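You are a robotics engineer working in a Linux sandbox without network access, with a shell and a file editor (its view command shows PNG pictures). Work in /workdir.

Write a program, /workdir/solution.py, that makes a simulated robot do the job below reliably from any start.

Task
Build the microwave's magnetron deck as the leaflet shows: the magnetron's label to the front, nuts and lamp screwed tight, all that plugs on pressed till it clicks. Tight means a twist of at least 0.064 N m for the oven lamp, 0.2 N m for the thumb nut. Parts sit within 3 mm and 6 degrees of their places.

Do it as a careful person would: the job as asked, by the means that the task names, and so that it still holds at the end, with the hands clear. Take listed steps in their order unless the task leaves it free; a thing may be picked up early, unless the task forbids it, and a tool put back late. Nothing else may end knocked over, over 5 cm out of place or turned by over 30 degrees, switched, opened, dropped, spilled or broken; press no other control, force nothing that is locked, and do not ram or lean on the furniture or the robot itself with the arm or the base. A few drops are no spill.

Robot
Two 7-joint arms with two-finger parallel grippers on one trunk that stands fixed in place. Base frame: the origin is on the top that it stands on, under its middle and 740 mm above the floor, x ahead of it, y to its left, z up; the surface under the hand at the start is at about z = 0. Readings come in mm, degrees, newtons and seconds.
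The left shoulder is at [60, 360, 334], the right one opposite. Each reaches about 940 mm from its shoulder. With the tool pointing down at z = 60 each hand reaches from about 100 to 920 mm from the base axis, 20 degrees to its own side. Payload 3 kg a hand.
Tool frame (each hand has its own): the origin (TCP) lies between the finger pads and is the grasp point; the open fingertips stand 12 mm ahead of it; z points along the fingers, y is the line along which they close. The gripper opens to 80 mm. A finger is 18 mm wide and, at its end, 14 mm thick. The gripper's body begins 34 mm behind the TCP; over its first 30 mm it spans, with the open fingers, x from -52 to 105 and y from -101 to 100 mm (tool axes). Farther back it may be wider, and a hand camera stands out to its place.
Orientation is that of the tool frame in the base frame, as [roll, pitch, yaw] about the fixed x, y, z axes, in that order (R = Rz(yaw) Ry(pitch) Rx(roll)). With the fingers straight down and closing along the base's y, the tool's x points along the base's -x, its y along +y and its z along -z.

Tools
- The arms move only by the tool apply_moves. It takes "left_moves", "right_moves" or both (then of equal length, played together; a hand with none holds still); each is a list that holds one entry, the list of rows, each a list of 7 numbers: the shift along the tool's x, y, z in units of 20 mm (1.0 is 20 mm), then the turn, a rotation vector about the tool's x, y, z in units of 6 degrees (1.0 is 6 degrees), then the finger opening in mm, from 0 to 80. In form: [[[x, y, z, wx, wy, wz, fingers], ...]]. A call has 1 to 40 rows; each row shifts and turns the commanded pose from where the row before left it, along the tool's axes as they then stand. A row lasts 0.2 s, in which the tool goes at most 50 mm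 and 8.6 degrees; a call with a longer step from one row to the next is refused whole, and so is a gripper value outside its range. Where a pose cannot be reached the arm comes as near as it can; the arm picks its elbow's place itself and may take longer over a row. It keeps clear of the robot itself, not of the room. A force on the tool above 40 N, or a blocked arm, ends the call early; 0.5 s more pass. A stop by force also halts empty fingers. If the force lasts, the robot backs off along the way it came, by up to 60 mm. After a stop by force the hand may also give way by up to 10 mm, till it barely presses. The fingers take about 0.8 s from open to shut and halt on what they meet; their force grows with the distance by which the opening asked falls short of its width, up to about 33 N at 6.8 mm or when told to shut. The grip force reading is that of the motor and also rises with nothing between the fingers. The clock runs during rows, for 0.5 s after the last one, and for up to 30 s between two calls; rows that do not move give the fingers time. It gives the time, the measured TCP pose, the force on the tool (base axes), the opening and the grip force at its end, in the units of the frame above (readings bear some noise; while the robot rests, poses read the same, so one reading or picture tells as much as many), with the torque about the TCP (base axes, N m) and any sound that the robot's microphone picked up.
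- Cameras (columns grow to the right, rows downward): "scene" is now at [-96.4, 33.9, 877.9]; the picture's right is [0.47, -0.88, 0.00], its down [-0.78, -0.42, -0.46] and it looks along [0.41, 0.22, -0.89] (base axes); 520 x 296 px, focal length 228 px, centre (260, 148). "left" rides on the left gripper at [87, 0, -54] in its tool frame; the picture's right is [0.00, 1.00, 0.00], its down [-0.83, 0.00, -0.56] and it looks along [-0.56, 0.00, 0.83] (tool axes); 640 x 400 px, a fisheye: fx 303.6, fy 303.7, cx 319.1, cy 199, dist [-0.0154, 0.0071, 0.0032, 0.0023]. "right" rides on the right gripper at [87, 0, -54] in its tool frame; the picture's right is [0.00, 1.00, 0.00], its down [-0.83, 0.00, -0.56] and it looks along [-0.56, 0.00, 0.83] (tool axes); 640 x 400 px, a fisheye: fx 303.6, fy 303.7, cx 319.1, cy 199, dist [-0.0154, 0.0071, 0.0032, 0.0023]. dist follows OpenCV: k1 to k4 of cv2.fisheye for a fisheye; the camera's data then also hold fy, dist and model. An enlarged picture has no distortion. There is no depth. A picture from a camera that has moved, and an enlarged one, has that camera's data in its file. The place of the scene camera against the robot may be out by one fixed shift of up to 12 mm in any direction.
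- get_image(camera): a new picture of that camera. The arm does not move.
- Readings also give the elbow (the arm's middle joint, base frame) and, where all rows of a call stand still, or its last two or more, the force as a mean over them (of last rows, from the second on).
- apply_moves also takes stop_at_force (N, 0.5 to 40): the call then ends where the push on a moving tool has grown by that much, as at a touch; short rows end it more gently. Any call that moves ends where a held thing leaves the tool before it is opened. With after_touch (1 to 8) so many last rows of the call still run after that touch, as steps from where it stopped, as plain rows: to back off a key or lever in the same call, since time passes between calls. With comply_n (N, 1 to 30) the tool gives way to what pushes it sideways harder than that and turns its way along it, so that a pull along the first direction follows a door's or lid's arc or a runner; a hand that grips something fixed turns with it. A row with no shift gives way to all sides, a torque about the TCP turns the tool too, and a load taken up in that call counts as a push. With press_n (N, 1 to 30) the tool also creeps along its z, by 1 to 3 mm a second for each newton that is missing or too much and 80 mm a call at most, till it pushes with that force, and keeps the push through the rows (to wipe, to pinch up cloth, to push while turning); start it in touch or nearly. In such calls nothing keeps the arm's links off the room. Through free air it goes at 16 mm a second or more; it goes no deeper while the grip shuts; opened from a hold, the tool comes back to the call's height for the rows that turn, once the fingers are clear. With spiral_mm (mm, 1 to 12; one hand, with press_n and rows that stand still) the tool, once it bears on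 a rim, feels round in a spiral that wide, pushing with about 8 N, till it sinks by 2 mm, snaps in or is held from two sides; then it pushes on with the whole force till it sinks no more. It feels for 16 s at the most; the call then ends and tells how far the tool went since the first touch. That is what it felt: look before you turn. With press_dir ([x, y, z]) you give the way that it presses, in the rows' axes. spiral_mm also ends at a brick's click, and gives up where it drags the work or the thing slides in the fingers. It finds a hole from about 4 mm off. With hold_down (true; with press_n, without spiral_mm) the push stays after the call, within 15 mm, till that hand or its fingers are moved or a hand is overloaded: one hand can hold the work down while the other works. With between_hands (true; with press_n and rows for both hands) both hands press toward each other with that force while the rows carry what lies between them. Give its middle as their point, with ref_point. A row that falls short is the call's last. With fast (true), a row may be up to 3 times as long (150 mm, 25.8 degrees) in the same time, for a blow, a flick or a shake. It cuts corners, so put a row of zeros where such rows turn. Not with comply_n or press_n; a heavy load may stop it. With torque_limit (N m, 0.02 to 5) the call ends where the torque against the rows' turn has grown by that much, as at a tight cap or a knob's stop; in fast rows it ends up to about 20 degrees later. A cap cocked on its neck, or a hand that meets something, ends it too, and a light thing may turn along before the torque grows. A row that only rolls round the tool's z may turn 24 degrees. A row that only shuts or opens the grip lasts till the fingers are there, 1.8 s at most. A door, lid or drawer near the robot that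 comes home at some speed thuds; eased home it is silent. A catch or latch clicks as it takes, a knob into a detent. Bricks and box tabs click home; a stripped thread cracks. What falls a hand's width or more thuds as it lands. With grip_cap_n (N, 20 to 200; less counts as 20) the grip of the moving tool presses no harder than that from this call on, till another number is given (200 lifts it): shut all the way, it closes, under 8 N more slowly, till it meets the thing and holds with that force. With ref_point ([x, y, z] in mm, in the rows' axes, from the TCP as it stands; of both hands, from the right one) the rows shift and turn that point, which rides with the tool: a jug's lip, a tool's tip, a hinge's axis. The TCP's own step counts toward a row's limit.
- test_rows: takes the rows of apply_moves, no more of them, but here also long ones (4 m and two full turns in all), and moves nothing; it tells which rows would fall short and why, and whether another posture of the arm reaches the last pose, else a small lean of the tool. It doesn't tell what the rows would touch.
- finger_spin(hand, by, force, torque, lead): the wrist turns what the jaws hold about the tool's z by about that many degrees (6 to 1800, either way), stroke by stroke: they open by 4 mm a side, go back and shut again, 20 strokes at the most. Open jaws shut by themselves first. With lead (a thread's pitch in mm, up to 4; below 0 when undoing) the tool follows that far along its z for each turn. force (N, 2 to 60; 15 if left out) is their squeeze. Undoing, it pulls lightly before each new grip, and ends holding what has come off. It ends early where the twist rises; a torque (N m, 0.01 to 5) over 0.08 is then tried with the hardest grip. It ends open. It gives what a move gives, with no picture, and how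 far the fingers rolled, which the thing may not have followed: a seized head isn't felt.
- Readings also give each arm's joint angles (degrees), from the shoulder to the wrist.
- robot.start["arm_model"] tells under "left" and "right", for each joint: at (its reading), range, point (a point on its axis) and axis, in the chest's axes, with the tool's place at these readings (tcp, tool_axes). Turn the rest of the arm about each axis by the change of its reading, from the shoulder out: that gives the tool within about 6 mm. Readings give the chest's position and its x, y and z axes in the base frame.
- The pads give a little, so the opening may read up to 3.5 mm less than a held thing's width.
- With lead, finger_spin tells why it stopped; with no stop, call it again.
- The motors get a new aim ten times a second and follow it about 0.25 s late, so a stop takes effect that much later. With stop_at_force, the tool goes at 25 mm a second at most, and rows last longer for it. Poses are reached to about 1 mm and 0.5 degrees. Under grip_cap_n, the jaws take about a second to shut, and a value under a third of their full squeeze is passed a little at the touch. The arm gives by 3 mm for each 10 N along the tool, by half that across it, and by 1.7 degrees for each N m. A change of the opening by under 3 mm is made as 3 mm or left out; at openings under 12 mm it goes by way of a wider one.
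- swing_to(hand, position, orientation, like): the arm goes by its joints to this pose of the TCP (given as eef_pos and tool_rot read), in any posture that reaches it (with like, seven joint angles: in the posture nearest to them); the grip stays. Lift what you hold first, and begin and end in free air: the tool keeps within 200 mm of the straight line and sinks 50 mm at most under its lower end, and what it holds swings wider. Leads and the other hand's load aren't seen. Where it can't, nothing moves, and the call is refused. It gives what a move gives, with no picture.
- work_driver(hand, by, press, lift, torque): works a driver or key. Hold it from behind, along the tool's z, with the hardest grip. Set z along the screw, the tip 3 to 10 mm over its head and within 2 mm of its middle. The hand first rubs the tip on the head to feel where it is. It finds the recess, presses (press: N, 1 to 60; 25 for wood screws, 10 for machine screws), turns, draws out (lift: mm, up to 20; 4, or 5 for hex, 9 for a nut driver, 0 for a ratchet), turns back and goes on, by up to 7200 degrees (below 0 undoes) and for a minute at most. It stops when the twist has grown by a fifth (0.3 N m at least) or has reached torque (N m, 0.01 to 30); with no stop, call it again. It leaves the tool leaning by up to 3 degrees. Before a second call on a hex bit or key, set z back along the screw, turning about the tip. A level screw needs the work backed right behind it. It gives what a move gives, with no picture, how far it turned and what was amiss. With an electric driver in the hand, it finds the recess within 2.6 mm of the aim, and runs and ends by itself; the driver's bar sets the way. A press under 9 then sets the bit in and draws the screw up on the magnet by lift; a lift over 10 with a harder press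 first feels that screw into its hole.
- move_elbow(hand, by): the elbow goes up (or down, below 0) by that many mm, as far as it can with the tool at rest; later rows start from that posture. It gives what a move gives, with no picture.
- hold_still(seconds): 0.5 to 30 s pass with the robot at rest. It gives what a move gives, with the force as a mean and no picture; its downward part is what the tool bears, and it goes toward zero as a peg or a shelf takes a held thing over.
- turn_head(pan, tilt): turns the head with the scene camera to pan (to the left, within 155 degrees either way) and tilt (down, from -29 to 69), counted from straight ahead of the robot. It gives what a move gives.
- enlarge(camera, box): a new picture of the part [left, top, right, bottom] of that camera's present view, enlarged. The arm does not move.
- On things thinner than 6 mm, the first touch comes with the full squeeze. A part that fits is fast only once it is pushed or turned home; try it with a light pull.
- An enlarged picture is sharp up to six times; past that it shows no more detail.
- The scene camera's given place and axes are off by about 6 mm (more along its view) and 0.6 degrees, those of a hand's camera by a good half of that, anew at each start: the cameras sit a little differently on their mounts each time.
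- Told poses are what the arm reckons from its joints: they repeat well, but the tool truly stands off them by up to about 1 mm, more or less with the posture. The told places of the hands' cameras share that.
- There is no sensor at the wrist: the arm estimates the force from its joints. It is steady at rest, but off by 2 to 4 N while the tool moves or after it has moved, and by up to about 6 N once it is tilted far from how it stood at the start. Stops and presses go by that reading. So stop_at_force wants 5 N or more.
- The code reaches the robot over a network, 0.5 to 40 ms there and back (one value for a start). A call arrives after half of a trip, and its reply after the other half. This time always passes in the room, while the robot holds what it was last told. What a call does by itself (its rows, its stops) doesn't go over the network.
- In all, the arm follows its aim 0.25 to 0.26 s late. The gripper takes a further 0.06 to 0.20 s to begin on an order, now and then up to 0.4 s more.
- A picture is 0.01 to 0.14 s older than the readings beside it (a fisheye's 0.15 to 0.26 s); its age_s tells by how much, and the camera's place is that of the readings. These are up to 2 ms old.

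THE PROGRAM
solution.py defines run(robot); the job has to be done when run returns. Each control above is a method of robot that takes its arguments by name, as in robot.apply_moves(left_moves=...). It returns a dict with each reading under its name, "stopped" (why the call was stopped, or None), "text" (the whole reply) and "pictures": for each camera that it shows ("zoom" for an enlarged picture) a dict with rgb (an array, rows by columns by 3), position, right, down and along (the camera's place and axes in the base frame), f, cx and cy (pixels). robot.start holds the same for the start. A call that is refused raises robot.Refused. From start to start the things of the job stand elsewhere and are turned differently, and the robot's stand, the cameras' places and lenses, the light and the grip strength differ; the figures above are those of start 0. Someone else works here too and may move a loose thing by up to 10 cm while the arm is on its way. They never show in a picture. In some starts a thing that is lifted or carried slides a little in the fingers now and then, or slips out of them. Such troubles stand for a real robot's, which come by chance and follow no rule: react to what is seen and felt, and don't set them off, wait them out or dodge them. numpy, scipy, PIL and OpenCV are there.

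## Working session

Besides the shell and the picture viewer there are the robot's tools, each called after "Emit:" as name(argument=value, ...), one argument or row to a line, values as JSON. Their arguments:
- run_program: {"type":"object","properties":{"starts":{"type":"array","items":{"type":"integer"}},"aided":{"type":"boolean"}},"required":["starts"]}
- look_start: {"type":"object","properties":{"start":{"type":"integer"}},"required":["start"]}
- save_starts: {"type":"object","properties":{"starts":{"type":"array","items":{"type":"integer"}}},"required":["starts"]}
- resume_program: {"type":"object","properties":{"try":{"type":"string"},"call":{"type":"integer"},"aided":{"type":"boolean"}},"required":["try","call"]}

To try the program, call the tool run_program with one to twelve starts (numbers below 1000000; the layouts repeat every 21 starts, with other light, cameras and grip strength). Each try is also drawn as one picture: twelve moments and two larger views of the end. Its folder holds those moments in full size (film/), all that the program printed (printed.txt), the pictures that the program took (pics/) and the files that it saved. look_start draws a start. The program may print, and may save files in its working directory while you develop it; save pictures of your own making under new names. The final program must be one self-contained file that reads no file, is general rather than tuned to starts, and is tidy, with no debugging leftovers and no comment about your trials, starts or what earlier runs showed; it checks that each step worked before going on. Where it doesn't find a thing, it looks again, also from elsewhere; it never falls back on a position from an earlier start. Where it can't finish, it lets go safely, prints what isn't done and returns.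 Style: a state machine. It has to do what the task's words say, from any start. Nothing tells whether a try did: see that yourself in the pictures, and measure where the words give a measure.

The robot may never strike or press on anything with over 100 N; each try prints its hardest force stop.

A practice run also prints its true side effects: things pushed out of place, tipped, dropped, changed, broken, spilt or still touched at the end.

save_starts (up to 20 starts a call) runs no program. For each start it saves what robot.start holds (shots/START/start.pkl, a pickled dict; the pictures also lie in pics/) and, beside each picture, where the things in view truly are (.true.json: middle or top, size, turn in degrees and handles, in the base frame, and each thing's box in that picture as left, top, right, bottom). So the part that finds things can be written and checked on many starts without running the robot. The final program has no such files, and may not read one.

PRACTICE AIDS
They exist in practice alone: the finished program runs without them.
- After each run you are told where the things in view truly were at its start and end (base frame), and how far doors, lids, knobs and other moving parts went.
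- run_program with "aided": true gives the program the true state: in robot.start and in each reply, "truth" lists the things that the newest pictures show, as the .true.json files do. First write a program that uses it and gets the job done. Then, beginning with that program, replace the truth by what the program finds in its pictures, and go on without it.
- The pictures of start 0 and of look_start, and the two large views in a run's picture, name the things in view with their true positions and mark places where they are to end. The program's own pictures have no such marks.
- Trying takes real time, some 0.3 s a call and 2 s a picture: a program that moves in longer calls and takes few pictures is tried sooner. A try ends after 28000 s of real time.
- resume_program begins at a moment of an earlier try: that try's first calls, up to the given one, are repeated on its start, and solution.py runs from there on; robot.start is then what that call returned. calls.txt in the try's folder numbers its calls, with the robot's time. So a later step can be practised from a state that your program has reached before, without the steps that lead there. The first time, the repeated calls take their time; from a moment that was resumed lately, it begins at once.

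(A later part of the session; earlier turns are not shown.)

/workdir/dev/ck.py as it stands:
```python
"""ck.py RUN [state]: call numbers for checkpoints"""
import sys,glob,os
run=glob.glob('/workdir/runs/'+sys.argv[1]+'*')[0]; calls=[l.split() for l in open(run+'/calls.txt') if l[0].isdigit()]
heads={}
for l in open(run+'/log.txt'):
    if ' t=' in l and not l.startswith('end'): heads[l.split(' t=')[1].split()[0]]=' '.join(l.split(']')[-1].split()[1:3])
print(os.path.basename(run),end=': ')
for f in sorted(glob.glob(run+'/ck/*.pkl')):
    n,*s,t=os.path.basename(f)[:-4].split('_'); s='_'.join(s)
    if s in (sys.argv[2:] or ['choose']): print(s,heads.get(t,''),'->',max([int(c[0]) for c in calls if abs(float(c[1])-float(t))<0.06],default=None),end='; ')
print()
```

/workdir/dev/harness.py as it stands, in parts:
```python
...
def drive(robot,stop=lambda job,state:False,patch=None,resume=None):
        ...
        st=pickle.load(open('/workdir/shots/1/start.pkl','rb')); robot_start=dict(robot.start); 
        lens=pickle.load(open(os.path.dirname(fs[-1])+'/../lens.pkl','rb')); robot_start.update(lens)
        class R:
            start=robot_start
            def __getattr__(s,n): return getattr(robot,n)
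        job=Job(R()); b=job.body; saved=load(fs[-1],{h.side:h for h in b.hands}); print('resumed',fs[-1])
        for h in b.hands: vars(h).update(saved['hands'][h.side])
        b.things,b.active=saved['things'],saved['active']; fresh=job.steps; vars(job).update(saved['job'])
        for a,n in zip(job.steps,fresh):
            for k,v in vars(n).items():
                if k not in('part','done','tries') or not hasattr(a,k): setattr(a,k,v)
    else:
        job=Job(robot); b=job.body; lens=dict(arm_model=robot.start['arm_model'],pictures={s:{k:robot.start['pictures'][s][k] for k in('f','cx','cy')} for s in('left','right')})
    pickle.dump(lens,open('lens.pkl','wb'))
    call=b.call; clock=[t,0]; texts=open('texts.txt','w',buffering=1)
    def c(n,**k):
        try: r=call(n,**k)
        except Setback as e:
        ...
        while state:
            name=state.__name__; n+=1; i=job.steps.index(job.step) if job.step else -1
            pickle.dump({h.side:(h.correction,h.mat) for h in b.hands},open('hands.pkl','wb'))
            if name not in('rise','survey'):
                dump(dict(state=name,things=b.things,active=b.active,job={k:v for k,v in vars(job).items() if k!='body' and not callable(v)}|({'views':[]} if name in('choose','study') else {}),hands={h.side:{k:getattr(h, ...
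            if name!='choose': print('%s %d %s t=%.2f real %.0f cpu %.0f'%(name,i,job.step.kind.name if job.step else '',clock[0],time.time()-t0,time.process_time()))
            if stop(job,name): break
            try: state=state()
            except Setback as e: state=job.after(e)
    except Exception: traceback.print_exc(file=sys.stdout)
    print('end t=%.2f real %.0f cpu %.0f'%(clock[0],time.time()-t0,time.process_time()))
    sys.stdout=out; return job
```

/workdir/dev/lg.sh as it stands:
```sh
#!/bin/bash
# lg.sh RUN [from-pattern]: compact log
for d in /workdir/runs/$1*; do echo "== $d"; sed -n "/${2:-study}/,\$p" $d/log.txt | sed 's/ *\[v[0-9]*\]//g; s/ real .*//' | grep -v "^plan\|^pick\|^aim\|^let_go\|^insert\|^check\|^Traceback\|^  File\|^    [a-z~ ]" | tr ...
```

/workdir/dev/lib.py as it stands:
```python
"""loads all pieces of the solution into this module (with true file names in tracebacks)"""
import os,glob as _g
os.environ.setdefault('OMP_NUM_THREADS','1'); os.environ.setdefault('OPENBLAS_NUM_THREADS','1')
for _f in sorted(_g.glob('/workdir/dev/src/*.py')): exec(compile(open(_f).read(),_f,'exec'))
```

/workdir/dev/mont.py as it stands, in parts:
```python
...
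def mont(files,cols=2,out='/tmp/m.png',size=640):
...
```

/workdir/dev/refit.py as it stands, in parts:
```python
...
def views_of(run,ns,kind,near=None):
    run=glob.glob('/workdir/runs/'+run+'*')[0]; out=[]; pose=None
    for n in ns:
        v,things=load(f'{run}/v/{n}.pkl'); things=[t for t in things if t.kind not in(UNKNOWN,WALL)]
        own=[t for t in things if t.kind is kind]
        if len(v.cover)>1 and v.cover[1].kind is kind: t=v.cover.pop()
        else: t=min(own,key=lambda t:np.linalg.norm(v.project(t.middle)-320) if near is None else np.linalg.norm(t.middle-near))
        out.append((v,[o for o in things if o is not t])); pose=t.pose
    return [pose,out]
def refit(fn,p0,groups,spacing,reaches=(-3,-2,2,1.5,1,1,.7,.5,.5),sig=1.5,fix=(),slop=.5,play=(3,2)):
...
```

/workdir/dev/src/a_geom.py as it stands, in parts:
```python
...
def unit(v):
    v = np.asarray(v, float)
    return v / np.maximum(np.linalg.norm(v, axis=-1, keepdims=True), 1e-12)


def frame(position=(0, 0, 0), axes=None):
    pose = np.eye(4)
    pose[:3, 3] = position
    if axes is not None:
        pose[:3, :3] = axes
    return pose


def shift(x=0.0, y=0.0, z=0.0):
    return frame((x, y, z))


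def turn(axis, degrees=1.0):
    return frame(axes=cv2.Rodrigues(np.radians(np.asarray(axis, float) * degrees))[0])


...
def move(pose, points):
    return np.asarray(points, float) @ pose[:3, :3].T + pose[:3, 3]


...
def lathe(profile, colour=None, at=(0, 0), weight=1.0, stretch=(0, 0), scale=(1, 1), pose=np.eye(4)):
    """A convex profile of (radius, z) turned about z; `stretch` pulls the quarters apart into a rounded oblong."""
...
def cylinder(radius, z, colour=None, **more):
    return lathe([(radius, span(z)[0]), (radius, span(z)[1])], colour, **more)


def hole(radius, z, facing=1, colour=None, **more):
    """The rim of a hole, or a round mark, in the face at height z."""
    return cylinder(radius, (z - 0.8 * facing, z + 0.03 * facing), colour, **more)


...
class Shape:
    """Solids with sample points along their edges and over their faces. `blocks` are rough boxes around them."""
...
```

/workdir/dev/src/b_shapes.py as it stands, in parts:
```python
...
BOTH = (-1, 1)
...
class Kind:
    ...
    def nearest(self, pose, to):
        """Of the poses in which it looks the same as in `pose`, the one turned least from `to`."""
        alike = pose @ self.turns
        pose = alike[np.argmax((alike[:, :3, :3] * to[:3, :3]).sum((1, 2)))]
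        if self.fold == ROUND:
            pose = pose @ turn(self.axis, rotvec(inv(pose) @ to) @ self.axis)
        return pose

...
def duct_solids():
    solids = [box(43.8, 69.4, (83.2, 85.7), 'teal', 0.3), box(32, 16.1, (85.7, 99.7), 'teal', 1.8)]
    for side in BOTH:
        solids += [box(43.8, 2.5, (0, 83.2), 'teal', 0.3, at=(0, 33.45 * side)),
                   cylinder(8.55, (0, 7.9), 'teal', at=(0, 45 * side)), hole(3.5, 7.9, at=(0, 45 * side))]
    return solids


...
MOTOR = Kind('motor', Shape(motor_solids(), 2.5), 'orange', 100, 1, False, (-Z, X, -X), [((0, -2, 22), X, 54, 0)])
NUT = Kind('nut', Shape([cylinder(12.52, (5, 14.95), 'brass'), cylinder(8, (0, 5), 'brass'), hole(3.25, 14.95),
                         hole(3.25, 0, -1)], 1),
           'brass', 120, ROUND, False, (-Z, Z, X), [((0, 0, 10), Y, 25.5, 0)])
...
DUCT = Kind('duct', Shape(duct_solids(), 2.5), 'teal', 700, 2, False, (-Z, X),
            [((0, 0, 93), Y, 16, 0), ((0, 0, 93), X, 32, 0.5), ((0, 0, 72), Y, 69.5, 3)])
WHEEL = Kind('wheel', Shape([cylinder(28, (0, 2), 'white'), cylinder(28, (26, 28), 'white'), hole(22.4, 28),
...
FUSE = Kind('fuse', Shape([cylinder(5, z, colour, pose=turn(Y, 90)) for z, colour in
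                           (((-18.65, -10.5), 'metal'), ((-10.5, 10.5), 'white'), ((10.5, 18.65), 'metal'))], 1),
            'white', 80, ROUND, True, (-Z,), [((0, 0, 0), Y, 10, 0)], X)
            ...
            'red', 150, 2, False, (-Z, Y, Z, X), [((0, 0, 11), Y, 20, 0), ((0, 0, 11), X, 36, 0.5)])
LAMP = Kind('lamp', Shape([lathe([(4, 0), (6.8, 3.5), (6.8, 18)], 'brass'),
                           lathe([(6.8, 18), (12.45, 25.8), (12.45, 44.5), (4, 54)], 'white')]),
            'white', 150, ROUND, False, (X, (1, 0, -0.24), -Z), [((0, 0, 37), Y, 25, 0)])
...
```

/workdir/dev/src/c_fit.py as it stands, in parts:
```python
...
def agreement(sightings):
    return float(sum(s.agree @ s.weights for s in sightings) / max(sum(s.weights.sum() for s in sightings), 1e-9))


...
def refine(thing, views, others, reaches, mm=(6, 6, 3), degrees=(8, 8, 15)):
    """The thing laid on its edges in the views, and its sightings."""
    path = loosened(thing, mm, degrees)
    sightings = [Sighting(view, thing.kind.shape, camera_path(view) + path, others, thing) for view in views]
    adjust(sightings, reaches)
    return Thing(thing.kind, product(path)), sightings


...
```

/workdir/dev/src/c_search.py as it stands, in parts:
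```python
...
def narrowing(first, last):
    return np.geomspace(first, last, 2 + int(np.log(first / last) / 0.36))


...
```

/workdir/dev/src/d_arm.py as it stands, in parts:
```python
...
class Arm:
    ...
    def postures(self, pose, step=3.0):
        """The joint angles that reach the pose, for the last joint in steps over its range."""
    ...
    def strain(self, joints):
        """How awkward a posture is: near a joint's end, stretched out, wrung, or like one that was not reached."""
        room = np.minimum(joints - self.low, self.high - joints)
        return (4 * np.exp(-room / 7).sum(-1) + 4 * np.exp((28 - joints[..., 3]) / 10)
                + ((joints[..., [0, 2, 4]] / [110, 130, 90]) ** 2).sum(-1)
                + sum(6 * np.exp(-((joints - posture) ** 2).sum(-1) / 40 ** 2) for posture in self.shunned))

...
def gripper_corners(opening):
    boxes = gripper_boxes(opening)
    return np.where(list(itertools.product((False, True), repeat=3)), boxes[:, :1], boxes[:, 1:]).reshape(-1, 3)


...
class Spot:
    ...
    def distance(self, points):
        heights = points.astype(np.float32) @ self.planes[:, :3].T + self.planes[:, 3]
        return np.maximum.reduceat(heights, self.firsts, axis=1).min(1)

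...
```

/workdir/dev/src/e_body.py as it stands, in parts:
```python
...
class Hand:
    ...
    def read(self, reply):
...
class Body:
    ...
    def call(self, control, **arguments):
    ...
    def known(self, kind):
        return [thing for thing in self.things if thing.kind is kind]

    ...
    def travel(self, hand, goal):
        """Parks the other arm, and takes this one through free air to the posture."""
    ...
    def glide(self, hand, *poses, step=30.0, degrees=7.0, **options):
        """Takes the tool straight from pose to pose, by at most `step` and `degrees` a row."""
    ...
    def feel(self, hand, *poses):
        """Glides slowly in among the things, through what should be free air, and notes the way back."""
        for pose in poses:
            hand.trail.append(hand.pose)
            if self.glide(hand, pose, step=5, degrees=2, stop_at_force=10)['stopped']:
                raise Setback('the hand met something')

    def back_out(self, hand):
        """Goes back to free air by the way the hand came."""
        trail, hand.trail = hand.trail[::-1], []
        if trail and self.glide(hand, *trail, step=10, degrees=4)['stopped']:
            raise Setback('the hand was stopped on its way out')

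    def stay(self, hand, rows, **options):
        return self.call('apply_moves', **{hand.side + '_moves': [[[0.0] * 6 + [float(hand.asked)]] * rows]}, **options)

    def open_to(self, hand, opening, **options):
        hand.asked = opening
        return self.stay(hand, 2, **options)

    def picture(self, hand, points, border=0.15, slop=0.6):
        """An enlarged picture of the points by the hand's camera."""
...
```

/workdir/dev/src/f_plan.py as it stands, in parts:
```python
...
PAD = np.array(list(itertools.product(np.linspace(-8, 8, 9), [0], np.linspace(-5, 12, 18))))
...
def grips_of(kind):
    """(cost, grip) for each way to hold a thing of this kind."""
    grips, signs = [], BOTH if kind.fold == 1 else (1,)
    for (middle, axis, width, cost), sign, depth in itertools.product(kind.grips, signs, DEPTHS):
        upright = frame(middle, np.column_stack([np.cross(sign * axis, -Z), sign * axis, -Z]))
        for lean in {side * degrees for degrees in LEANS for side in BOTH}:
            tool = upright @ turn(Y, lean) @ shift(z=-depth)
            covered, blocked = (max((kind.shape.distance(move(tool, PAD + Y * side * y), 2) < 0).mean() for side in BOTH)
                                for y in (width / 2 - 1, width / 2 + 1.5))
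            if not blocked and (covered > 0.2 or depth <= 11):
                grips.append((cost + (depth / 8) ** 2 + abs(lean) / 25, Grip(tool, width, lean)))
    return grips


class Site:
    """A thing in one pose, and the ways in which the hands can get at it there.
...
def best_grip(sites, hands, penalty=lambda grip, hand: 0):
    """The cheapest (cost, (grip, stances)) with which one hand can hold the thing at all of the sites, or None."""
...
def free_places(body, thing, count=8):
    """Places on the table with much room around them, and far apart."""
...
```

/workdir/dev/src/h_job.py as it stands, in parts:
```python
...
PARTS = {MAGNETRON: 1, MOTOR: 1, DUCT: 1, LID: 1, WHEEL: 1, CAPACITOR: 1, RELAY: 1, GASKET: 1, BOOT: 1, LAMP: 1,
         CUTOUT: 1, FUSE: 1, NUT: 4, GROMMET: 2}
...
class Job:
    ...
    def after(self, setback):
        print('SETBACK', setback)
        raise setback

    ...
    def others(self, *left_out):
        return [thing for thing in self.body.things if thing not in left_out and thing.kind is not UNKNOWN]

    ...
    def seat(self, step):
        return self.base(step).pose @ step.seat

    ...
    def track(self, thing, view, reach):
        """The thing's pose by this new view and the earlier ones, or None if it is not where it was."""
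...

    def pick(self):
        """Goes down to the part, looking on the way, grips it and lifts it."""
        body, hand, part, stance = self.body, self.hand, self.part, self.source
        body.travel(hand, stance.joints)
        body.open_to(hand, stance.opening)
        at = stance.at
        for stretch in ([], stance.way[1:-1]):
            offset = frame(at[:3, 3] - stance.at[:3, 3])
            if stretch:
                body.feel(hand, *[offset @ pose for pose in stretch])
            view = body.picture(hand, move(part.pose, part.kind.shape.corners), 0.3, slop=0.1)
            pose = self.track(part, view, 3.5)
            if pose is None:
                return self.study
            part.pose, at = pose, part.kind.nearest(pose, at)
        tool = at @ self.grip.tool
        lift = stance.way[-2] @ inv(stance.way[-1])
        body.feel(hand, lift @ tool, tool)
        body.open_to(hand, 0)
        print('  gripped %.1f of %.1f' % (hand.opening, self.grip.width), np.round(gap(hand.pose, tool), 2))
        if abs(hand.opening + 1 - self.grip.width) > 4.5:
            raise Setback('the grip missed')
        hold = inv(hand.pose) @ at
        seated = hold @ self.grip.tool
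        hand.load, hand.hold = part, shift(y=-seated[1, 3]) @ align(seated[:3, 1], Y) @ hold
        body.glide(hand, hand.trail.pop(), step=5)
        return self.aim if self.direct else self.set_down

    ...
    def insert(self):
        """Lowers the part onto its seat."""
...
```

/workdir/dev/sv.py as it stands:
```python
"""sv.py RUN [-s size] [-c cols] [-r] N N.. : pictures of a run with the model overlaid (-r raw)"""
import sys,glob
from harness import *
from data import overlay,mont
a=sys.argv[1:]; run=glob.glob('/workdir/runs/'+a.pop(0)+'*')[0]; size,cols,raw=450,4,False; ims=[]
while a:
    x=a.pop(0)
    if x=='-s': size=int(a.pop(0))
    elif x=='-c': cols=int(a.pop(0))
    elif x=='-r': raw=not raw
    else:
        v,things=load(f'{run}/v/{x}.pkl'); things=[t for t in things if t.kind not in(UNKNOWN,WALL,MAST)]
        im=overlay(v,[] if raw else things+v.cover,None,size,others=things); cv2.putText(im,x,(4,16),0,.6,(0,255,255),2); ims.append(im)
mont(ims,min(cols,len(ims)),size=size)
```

```bash
cd /workdir; sed -i 's#/workdir/runs/$1\*;#/workdir/runs/$1;#' dev/lg.sh; dev/lg.sh 015_start1 "study 3" 200; cd dev; python3 sv.py 015_start13 -s 480 19 20 21 22 && cp /tmp/m.png /tmp/a1.png; python3 sv.py 015_start2 -s 480 19 20 21 22 && python3 -c "
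import cv2,numpy as np
cv2.imwrite('/tmp/m.png',np.vstack([cv2.imread('/tmp/a1.png'),cv2.imread('/tmp/m.png')]))"; tail -4 ../runs/015_start2/texts.txt | cut -c1-200
```

```text
== /workdir/runs/015_start1
study 3 nut t=284.70
 study 0.68 [0.9 1.8] [ 259. -324. 15.]
 plan 2.9 left lean 0 width 25.5 direct True
 track 0.70 0.68 [-0.09 -0.13 0.07] [0.2 0.1]
 track 0.68 0.67 [0.22 0.26 0.05] [0.3 0.1]
 gripped 25.4 of 25.5 [0.54 0.65]
 in hand 0.68 [ 0.29 -0.06 0.47 0.22 -0.12 -0.01]
 base 0.54 [ 0.94 -0.49 -0.46] [-0.02 0.04 -0.12]
 in hand 0.68 [ 0.25 -0.11 0.03 0.1 -0.15 0.02]
 base 0.54 [ 0.93 -0.51 -0.42] [-0.01 0.03 -0.11]
 off [ 0.2 -0.3 19.75] [ 0.15 -0.23 0.19]
 down to 14.5 True [-0.8 -0.3 1.2] None
 pressed to 9.7 False [-2.2 -0.5 0.7] None
 z 7.06 turned 30 [-6.2 2.5 -1.1] [ 0.2 -0.05 0.03] None None
 z 5.45 turned 60 [-5.3 3.3 1.1] [ 0.1 -0.17 0. ] None None
 z 5.35 turned 90 [-4.4 4.5 3.9] [ 0.09 -0.03 -0.07] None None
 z 3.95 turned 31 [-3.5 -0.4 2.7] [ 0.16 -0.34 -0.12] None None
 z 3.75 turned 60 [-0.9 -0.4 6.4] [ 0.25 0. -0.08] None None
 z 3.85 turned 90 [-1.4 1.9 4.8] [ 0.15 -0.04 -0.03] None None
 z 2.45 turned 30 [-2.8 0.5 4.8] [ 0.26 -0.08 0.1 ] None None
 z 2.15 turned 60 [-3.1 0.3 5.9] [ 0.19 -0.18 -0.05] None None
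 z 2.05 turned 90 [-0.6 1.4 4.3] [ 0.12 -0.15 -0.09] None None
 z 0.95 turned 30 [0.1 0.3 1.7] [ 0.24 0.07 -0.16] None None
 z 0.95 turned 60 [0.2 1. 2.6] [ 0.16 0.02 -0.01] None None
 z 0.65 turned 90 [ 0.2 -2.6 3.3] [0.32 0.05 0.03] None None
 z -0.25 turned 30 [-0.1 -0.6 1.7] [ 0.31 0.05 -0.16] None None
 z -0.15 turned 42 [ 0.1 -2.5 -1.3] [ 0.26 -0.05 -0.09] stopped in row 3 (left hand): the torque grew by the amount asked; the commanded pose is now the measured one None
 check 0.63 [-0.6 -1.1 5.1] [-0.8 0. -0. ]
finish -1 t=383.20
end t=383.20
138.60 hold_still {'seconds': 0.5} | 
138.60 enlarge {'camera': 'left', 'box': [210, 163, 426, 379]} | 2.46 times; it has an f, cx and cy of its own
139.40 apply_moves {'stop_at_force': 10} | 
141.00 apply_moves {'stop_at_force': 10} | stopped in row 4 (left hand): the force on the tool changed by as much as was asked; the commanded pose now lies on the row's line, as far along as the tool 
```

View /tmp/m.png

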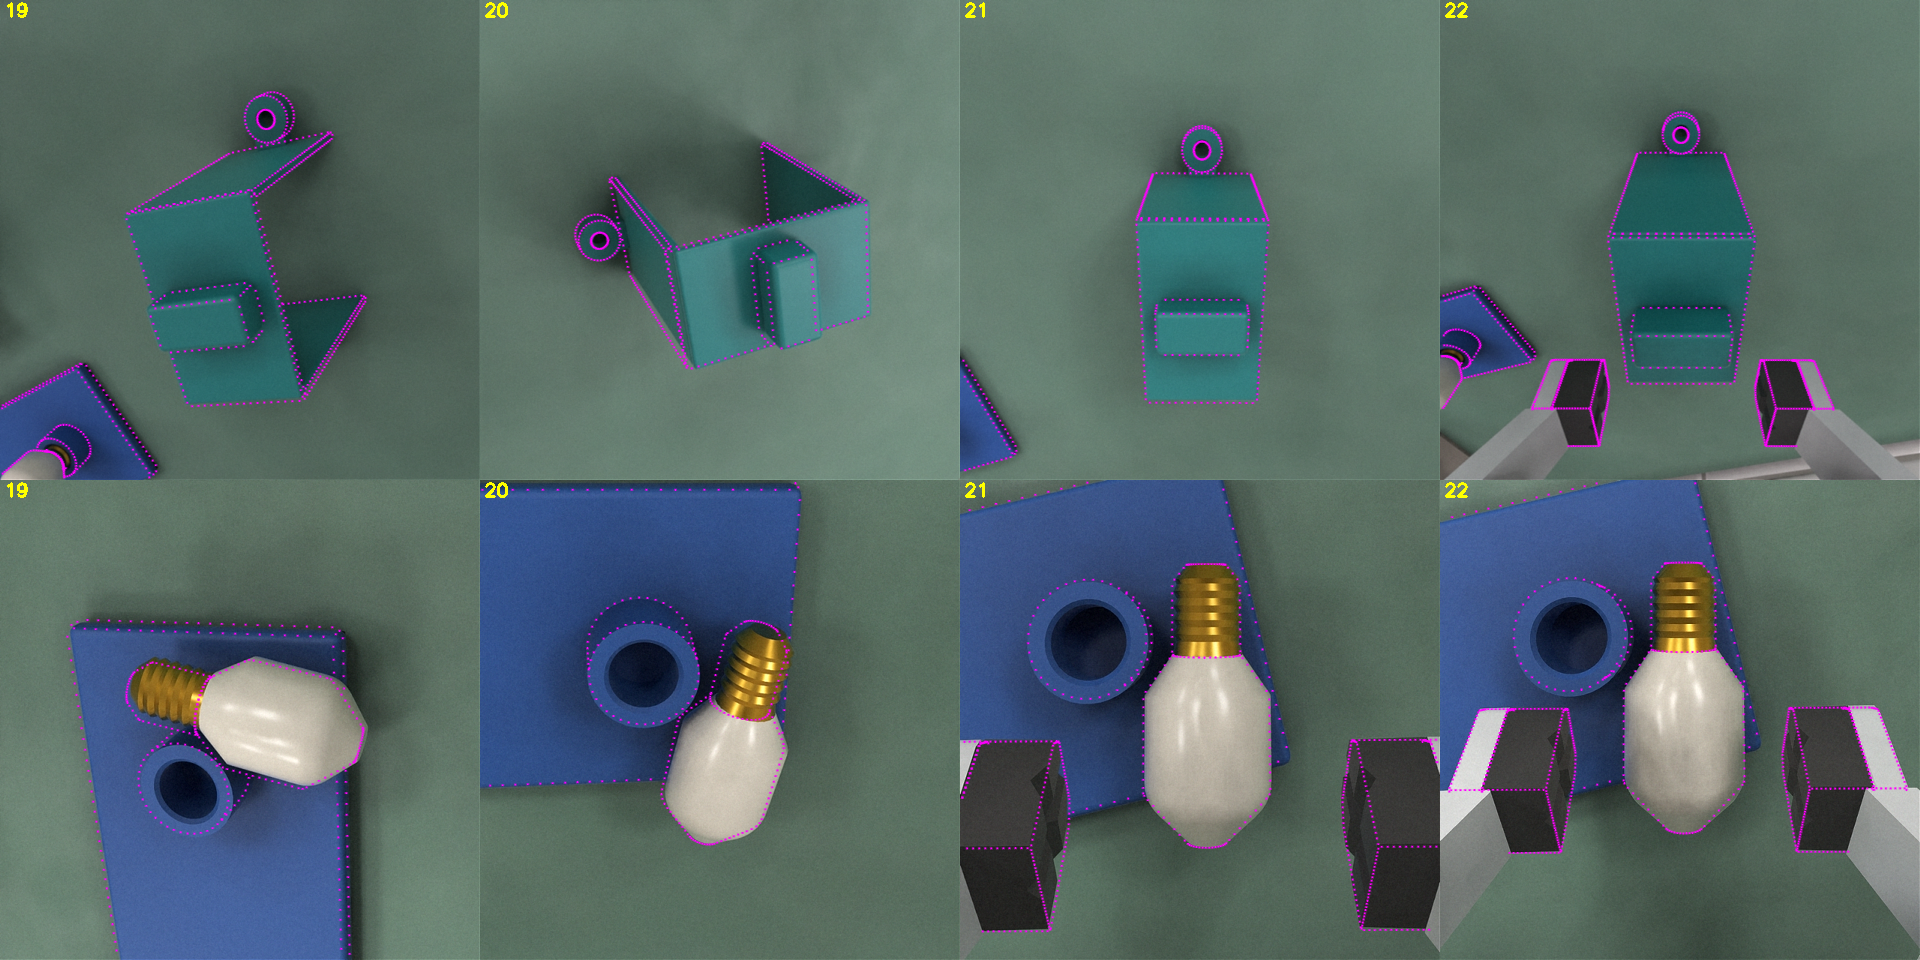

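```bash
cd /workdir/dev; cat > /tmp/r.py <<'E'
import sys; sys.path.insert(0,'/workdir/dev')
from refit import *
def fn(p):
    s=[box(p.w,p.l,(p.t0,p.t1),'teal',.3), box(p.hw,p.hl,(p.t1,p.top),'teal',1.8)]
    for side in BOTH: s+=[box(p.w,p.th,(0,p.t0),'teal',.3,at=(0,(p.l-p.th)/2*side)), cylinder(p.r,(0,p.e),at=(0,45*side)), hole(p.hr,p.e,at=(0,45*side))]
    return s
R='015_start13'
for t1 in (84,86):
    p=dict(w=43.8,l=69.4,t0=t1-2.5,t1=t1,hw=32,hl=16,top=t1+14,th=2.5,r=8.55,e=7.9,hr=3.5)
    G=[views_of(R,[19,20,21,22],DUCT)]; G[0][0]=shift(437.3,543,0)@turn(Z,-108); G[0].append(((1.5,1.5,.3),(.1,.1,1)))
    p,ims,_=refit(fn,p,G,2,reaches=(-2,-1.5,1.5,1,1,.7,.5,.5),slop=.3)
def fn(p): return [lathe([(p.r0,0),(p.r1,p.z1),(p.r1,p.z2)]),lathe([(p.r2,p.z2),(p.R,p.z3),(p.R,p.z4),(p.r5,p.z5)])]
p=dict(r0=4,r1=6.8,z1=3.5,z2=18,r2=6.8,R=12.45,z3=25.8,z4=44.5,r5=4,z5=54)
G=[views_of('015_start2',[19,20,21,22],LAMP),views_of('015_start5',[51,52,53,54],LAMP)]
p,im2,_=refit(fn,p,G,1,reaches=(-2,-1.5,1.5,1,1,.7,.5,.5),slop=.8)
def fn(p): return [cylinder(p.R,(p.z1,p.z2)),cylinder(p.R2,(p.z2,p.z3)),cylinder(p.r,(0,p.z1)),hole(p.h,p.z3)]
p=dict(R=12.8,R2=12.3,z1=5,z2=13,z3=15,r=8,h=3.25)
G=[views_of('015_start1',[43,44,45,46],NUT,np.array([259,-324,15])),views_of('015_start1',[47],NUT),views_of('013_start1',[55],NUT)]
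p,im3,_=refit(fn,p,G,1,reaches=(-2,-1.5,1.,1,.7,.5,.5),slop=.5)
mont(ims+im2[2:4]+im2[6:8]+im3[1:2]+im3[3:],4,size=480)
E
python3 /tmp/r.py
```

```text
w=43.58 l=67.75 t0=82.59? t1=85.76? hw=31.85 hl=15.93 top=99.77? th=2.62 r=8.57 e=7.62? hr=3.51
 agree [0.42 0.52 0.4  0.47]
  pose [ 4.371e+02  5.433e+02 -1.000e-01] [ 1.000e-01  0.000e+00 -1.084e+02]
w=43.70 l=67.66 t0=83.28? t1=85.82 hw=32.06 hl=15.55 top=100.64? th=2.54 r=8.55 e=7.77? hr=3.51
 agree [0.44 0.5  0.45 0.48]
  pose [ 4.371e+02  5.433e+02 -2.000e-01] [ 1.000e-01  1.000e-01 -1.084e+02]
r0=3.92 r1=6.58 z1=3.25 z2=17.91 r2=6.95 R=12.39 z3=25.89 z4=45.53 r5=4.12 z5=53.69?
 agree [0.68 0.59 0.7  0.68 0.53 0.18 0.59 0.45]
  pose [464.9 399.3  23.1] [134.5  85.9 120.9]
  pose [476.9 370.3   8.6] [-0.5  0.3 22.8]Traceback (most recent call last):
  File "/tmp/r.py", line 18, in <module>
    G=[views_of('015_start1',[43,44,45,46],NUT,np.array([259,-324,15])),views_of('015_start1',[47],NUT),views_of('013_start1',[55],NUT)]
       ~~~~~~~~^^^^^^^^^^^^^^^^^^^^^^^^^^^^^^^^^^^^^^^^^^^^^^^^^^^^^^^^
  File "/workdir/dev/refit.py", line 10, in views_of
    v,things=load(f'{run}/v/{n}.pkl'); things=[t for t in things if t.kind not in(UNKNOWN,WALL)]
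             ~~~~^^^^^^^^^^^^^^^^^^^^
  File "/workdir/dev/harness.py", line 16, in load
    u=U(open(f,'rb'))
        ~~~~^^^^^^^^
FileNotFoundError: [Errno 2] No such file or directory: '/workdir/runs/015_start13/v/43.pkl'
```

```bash
cd /workdir/dev; sed -i "s#glob.glob('/workdir/runs/'+run+'\*')\[0\]#min(glob.glob('/workdir/runs/'+run+'*'),key=len)#" refit.py; sed -i "s#glob.glob('/workdir/runs/'+a.pop(0)+'\*')\[0\]#min(glob.glob('/workdir/runs/'+a.pop(0)+'*'),key=len)#" sv.py;  sed -i "s#glob.glob('/workdir/runs/'+sys.argv\[1\]+'\*')\[0\]#min(glob.glob('/workdir/runs/'+sys.argv[1]+'*'),key=len)#" ck.py; python3 /tmp/r.py | tail -5; python3 ck.py 015_start1 finish check let_go; python3 ck.py 015_start2 pick
```

```text
R=13.09 R2=12.50 z1=5.09? z2=13.65? z3=14.45? r=8.55? h=3.31
 agree [0.5  0.49 0.51 0.49 0.47 0.49]
  pose [ 258.9 -324.     8.6] [-0.1  0.  -6.1]
  pose [237.3  -2.4 110.3] [ -0.3  -0.4 -45.3]
  pose [236.6  -2.7 109.9] [ 1.000e-01 -1.000e-01 -1.651e+02]
015_start1: let_go 0 grommet -> 97; check 0 grommet -> 102; let_go 1 grommet -> 137; check 1 grommet -> 142; let_go 2 motor -> 174; check 2 motor -> 179; let_go 3 nut -> 238; check 3 nut -> 243; finish -1 t=383.20 -> 245; 
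015_start2: pick 0 lamp -> 76; 
```

View /tmp/m.png

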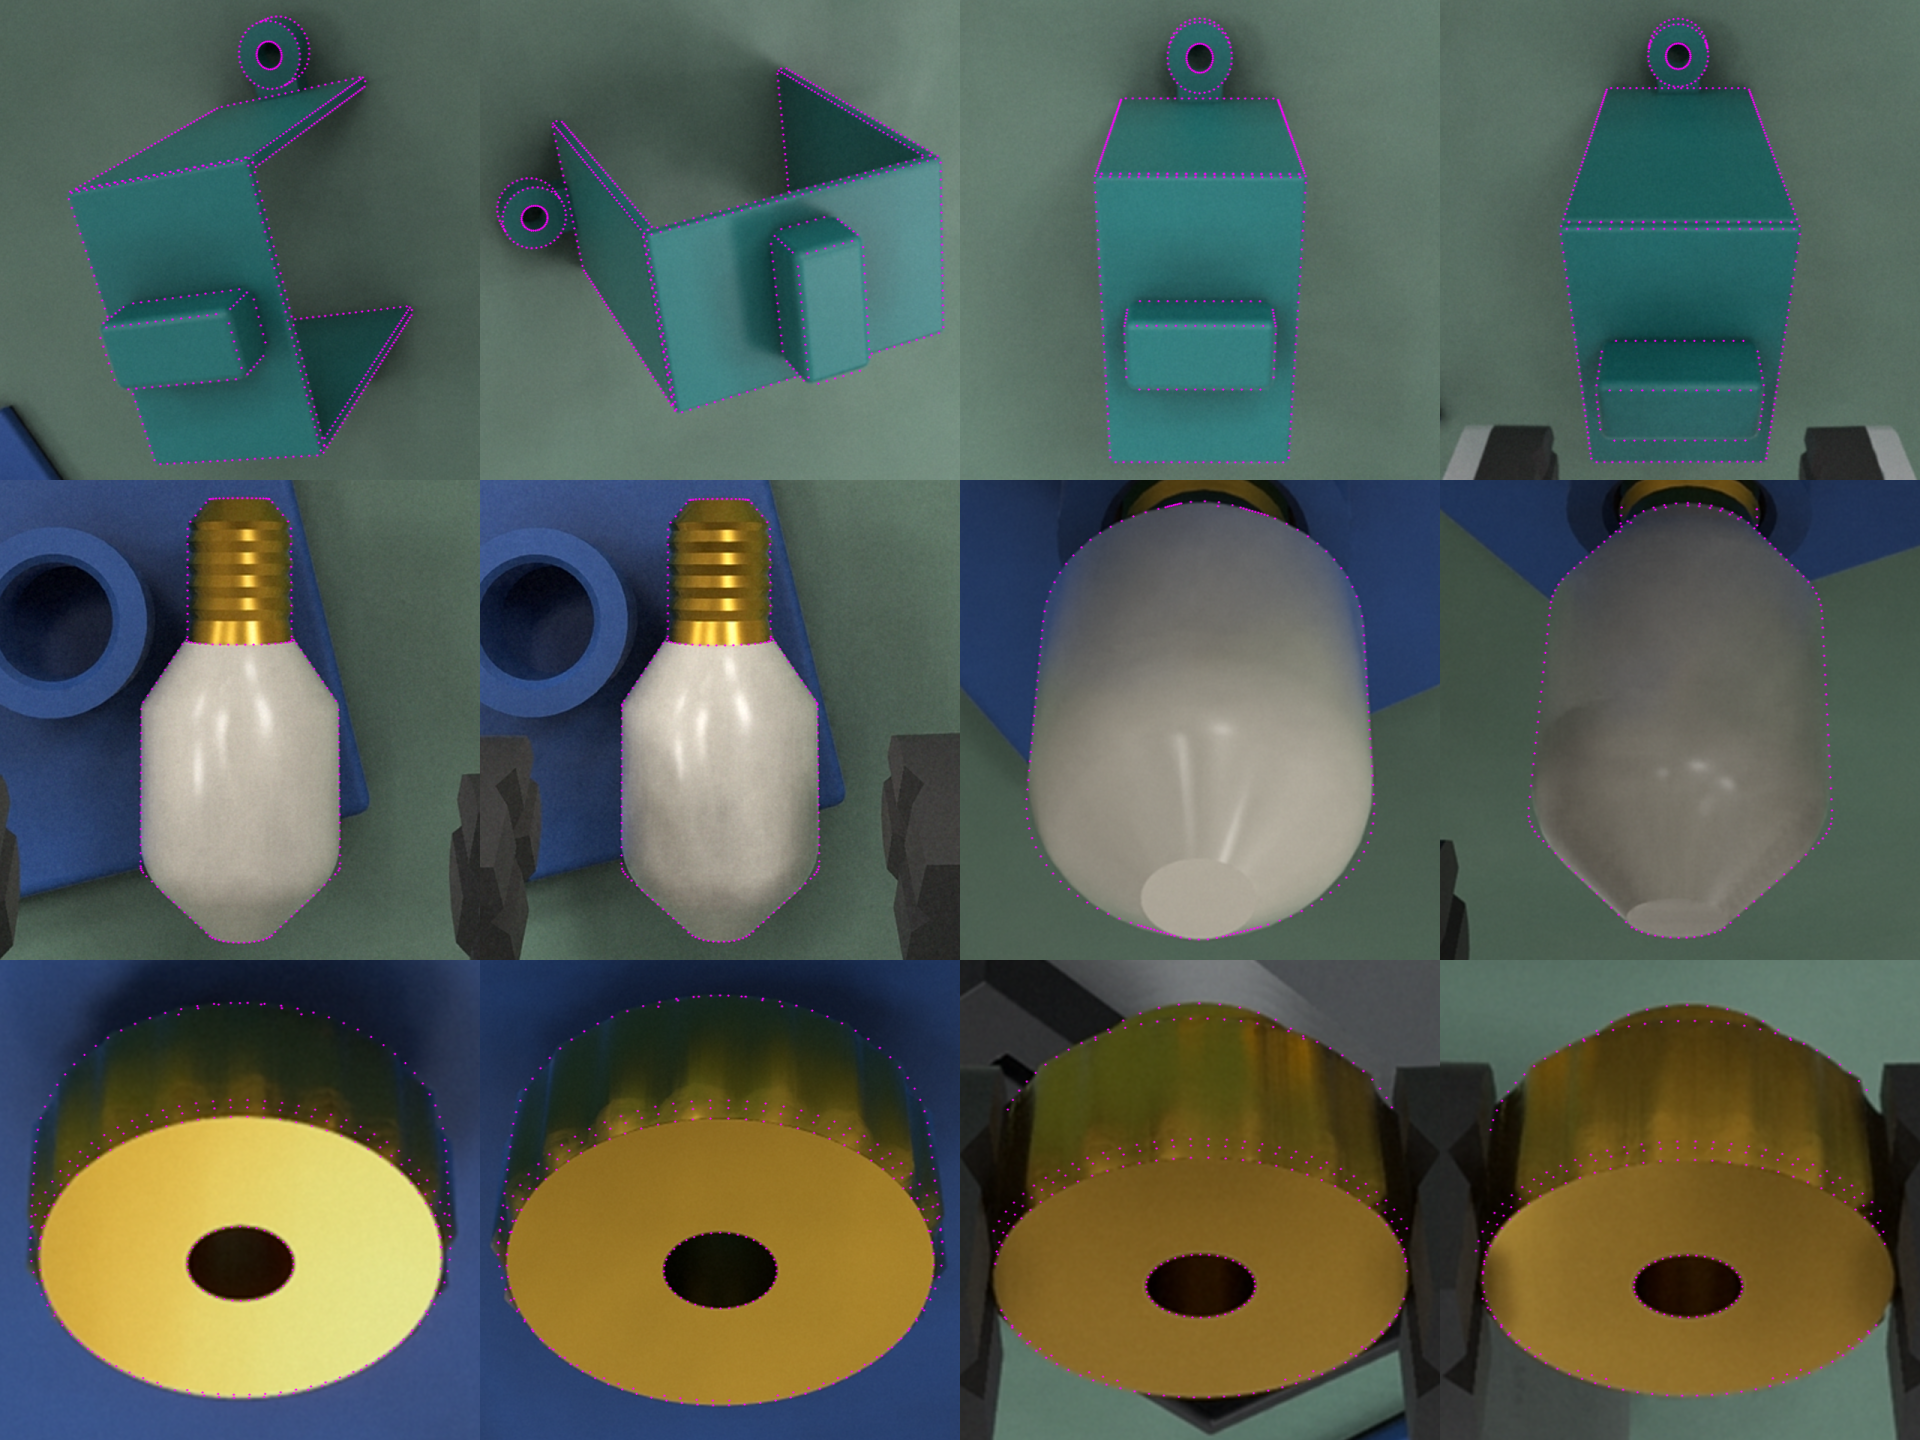

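```bash
cd /workdir/dev; python3 - <<'E'
s=open('src/b_shapes.py').read()
s=s.replace("box(43.8, 69.4, (83.2, 85.7), 'teal', 0.3), box(32, 16.1, (85.7, 99.7), 'teal', 1.8)","box(43.7, 67.7, (83.3, 85.9), 'teal', 0.3), box(32, 15.9, (85.9, 100), 'teal', 1.8)")
s=s.replace("box(43.8, 2.5, (0, 83.2), 'teal', 0.3, at=(0, 33.45 * side))","box(43.7, 2.6, (0, 83.3), 'teal', 0.3, at=(0, 32.55 * side))")
s=s.replace("((0, 0, 72), Y, 69.5, 3)","((0, 0, 72), Y, 68, 3)")
s=s.replace("lathe([(4, 0), (6.8, 3.5), (6.8, 18)], 'brass')","lathe([(4, 0), (6.6, 3.3), (6.6, 18)], 'brass')").replace("lathe([(6.8, 18), (12.45, 25.8), (12.45, 44.5), (4, 54)], 'white')","lathe([(6.9, 18), (12.4, 26), (12.4, 43.5), (11, 47), (4, 54)], 'white')")
s=s.replace("""Shape([cylinder(12.52, (5, 14.95), 'brass'), cylinder(8, (0, 5), 'brass'), hole(3.25, 14.95),
                         hole(3.25, 0, -1)], 1)""","""Shape([lathe([(12.85, 5), (12.85, 14), (12.5, 15)], 'brass'), cylinder(8.6, (0, 5), 'brass'),
                         hole(3.3, 15), hole(3.3, 0, -1)], 1)""")
open('src/b_shapes.py','w').write(s)
s=open('src/f_plan.py').read()
old=s[s.index("            covered, blocked"):s.index("                grips.append")]
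s=s.replace(old,"""            covered = kind.shape.distance(move(tool, PAD + Y * (width / 2 - 1)), 2) < 0
            spare = min(kind.shape.distance(move(tool, PAD * 1.12 + Y * side * (width / 2 + 3)), 3).min() for side in BOTH)
            if spare > 0.6 and (covered.mean() > 0.2 or depth <= 11):
""")
open('src/f_plan.py','w').write(s)
s=open('src/h_job.py').read()
old=s[s.index("    def pick(self)"):s.index("        body.open_to(hand, 0)")]
new='''    def approach(self):
        """Goes down round the part with open fingers, looking on the way. Returns whether it was still there."""
        body, hand, part, stance = self.body, self.hand, self.part, self.source
        body.travel(hand, stance.joints)
        body.open_to(hand, stance.opening)
        at = stance.at
        for stretch in ([], stance.way[1:-1]):
            body.feel(hand, *[frame(at[:3, 3] - stance.at[:3, 3]) @ pose for pose in stretch])
            pose = self.track(part, body.picture(hand, move(part.pose, part.kind.shape.corners), 0.3, slop=0.1), 3.5)
            if pose is None:
                return False
            part.pose = at = part.kind.nearest(pose, at)
        tool = at @ self.grip.tool
        body.feel(hand, stance.way[-2] @ inv(stance.way[-1]) @ tool, tool)
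        return True

    def pick(self):
        """Grips the part and lifts it."""
        body, hand, part = self.body, self.hand, self.part
        if not self.approach():
            return self.study
        at = part.pose
        tool = at @ self.grip.tool
'''
s=s.replace(old,new)
open('src/h_job.py','w').write(s)
s=open('harness.py').read()
s=s.replace("            except Setback as e: state=job.after(e)","            except Setback as e: print('  at',b.active.pose[:3,3].round(1),b.active.force); state=job.after(e)")
open('harness.py','w').write(s)
E
python3 -c "
from lib import *
for k in PARTS: print(k.name,len(grips_of(k)),sorted({round(g.tool[2,3]) for c,g in grips_of(k) if g.lean==0}),end='; ')"
cat > /workdir/solution.py <<'E'
import sys,os; sys.path.insert(0,'/workdir/dev')
import harness
from lib import *
def say(h,r): print('   z %.2f yaw %.1f open %.1f'%(h.pose[2,3],np.degrees(np.arctan2(h.pose[1,0],h.pose[0,0])),h.opening),h.force,h.torque,'t',r['time_s'],[l for l in r['text'].split('\n') if not l.startswith(('left','right','time_s','chest','head','truth'))],[k for k in r if not k.startswith(('left','right','time_s','chest','head','truth','text','pic','stop'))])
def height(j):
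    b,h,p=j.body,j.hand,j.part
    v=b.picture(h,move(p.pose,p.kind.shape.corners),.3,slop=.05); f,s=refine(p,[v],j.others(p),narrowing(5,.6),(.3,.3,3),.2); print('   seen %.2f height %.2f'%(agreement(s),f.pose[2,3]-j.seat(j.step)[2,3])); p.pose=f.pose
def spin(j,step):
    b=j.body; j.step=step; p=j.part=step.part; lamp=p.kind is LAMP; j.views=[]
    site=Site(b,p,p.pose,22); c,(j.grip,(j.source,))=best_grip([site],b.hands,lambda g,h:100*(g.lean!=0)); h=j.hand=j.source.hand
    print('grip',j.grip.tool[2,3],h.side); j.approach(); height(j); t=.08 if lamp else .25; lead=2.8 if lamp else 1
    for by in (30,120,360,720,720,720,90):
        r=b.call('finger_spin',hand=h.side,by=by,force=15,torque=t,lead=lead); say(h,r); h.asked=h.opening; height(j)
    b.open_to(h,0,grip_cap_n=20 if lamp else 200)
    for k in range(12):
        say(h,b.glide(h,h.pose@turn(Z,5),degrees=1.5))
    b.open_to(h,j.source.opening); height(j); b.back_out(h)
def touch(j):
    b=j.body; h=b.hands[0]; place=free_places(b,b.known(FUSE)[0])[0]; out=unit((place-h.arm.shoulder)*[1,1,0]); yaw=np.degrees(np.arctan2(out[1],out[0]))
    base=frame(place)@turn(Z,yaw)@DOWN; ps=h.arm.postures(shift(z=120)@base); b.travel(h,ps[np.argmin(h.arm.strain(ps))]); b.open_to(h,30)
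    for lean,roll in ((0,0),(20,0),(-20,0),(-30,0),(40,0),(0,12),(0,-12),(0,0)):
        P=base@turn(Y,lean)@turn(X,roll); b.glide(h,shift(z=35)@P); b.glide(h,shift(z=5)@P,step=1,stop_at_force=6); b.stay(h,3)
        print('touch',lean,roll,'z %.2f'%h.pose[2,3],'model %.2f'%move(h.pose,gripper_corners(30))[:,2].min(),h.force); b.glide(h,shift(z=35)@P)
    b.glide(h,shift(z=150)@base)
def run(robot):
    k=int(os.getcwd().split('start')[-1])
    if k==1:
        def patch(j): j.finish=lambda: spin(j,j.steps[-1])
        return harness.drive(robot,patch=patch)
    order={13:[11,14,15,16,13],5:[17],4:[15,16,14,11,13]}[k]
    def patch(j):
        j.steps=[j.steps[i] for i in order]
        if k==5: j.finish=lambda: (spin(j,j.steps[-1]),touch(j),None)[2]
    harness.drive(robot,patch=patch)
E
python3 - <<'E'
s=open('/workdir/dev/harness.py').read()
s=s.replace("""        for a,n in zip(job.steps,fresh):
""","""        for a in job.steps:
            n=min((n for n in fresh if n.kind is a.kind),key=lambda n:gap(n.seat,a.seat)[0])
""")
open('/workdir/dev/harness.py','w').write(s)
E
```

```text
magnetron 988 [47, 50, 53, 56, 59, 62, 73, 76, 79, 82, 85, 88]; motor 348 [24, 27, 30, 33, 36, 39]; duct 226 [74, 77, 80, 83, 86, 89, 101, 104, 107]; lid 192 [8, 11, 14, 17, 26, 28, 32]; wheel 149 [22, 25, 28, 31, 34]; capacitor 1044 [20, 23, 26, 29, 32, 35, 44, 47, 50, 53, 56, 59, 68, 71, 74, 77, 80, 83]; relay 348 [21, 24, 27, 30, 33, 36]; gasket 116 [4, 7, 10, 13]; boot 330 [13, 16, 19, 22, 25]; lamp 121 [39, 42, 45, 48, 51]; cutout 118 [16, 19, 22, 25]; fuse 146 [2, 5, 8, 11]; nut 116 [12, 15, 18, 21]; grommet 116 [8, 11, 14, 17]; 
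```

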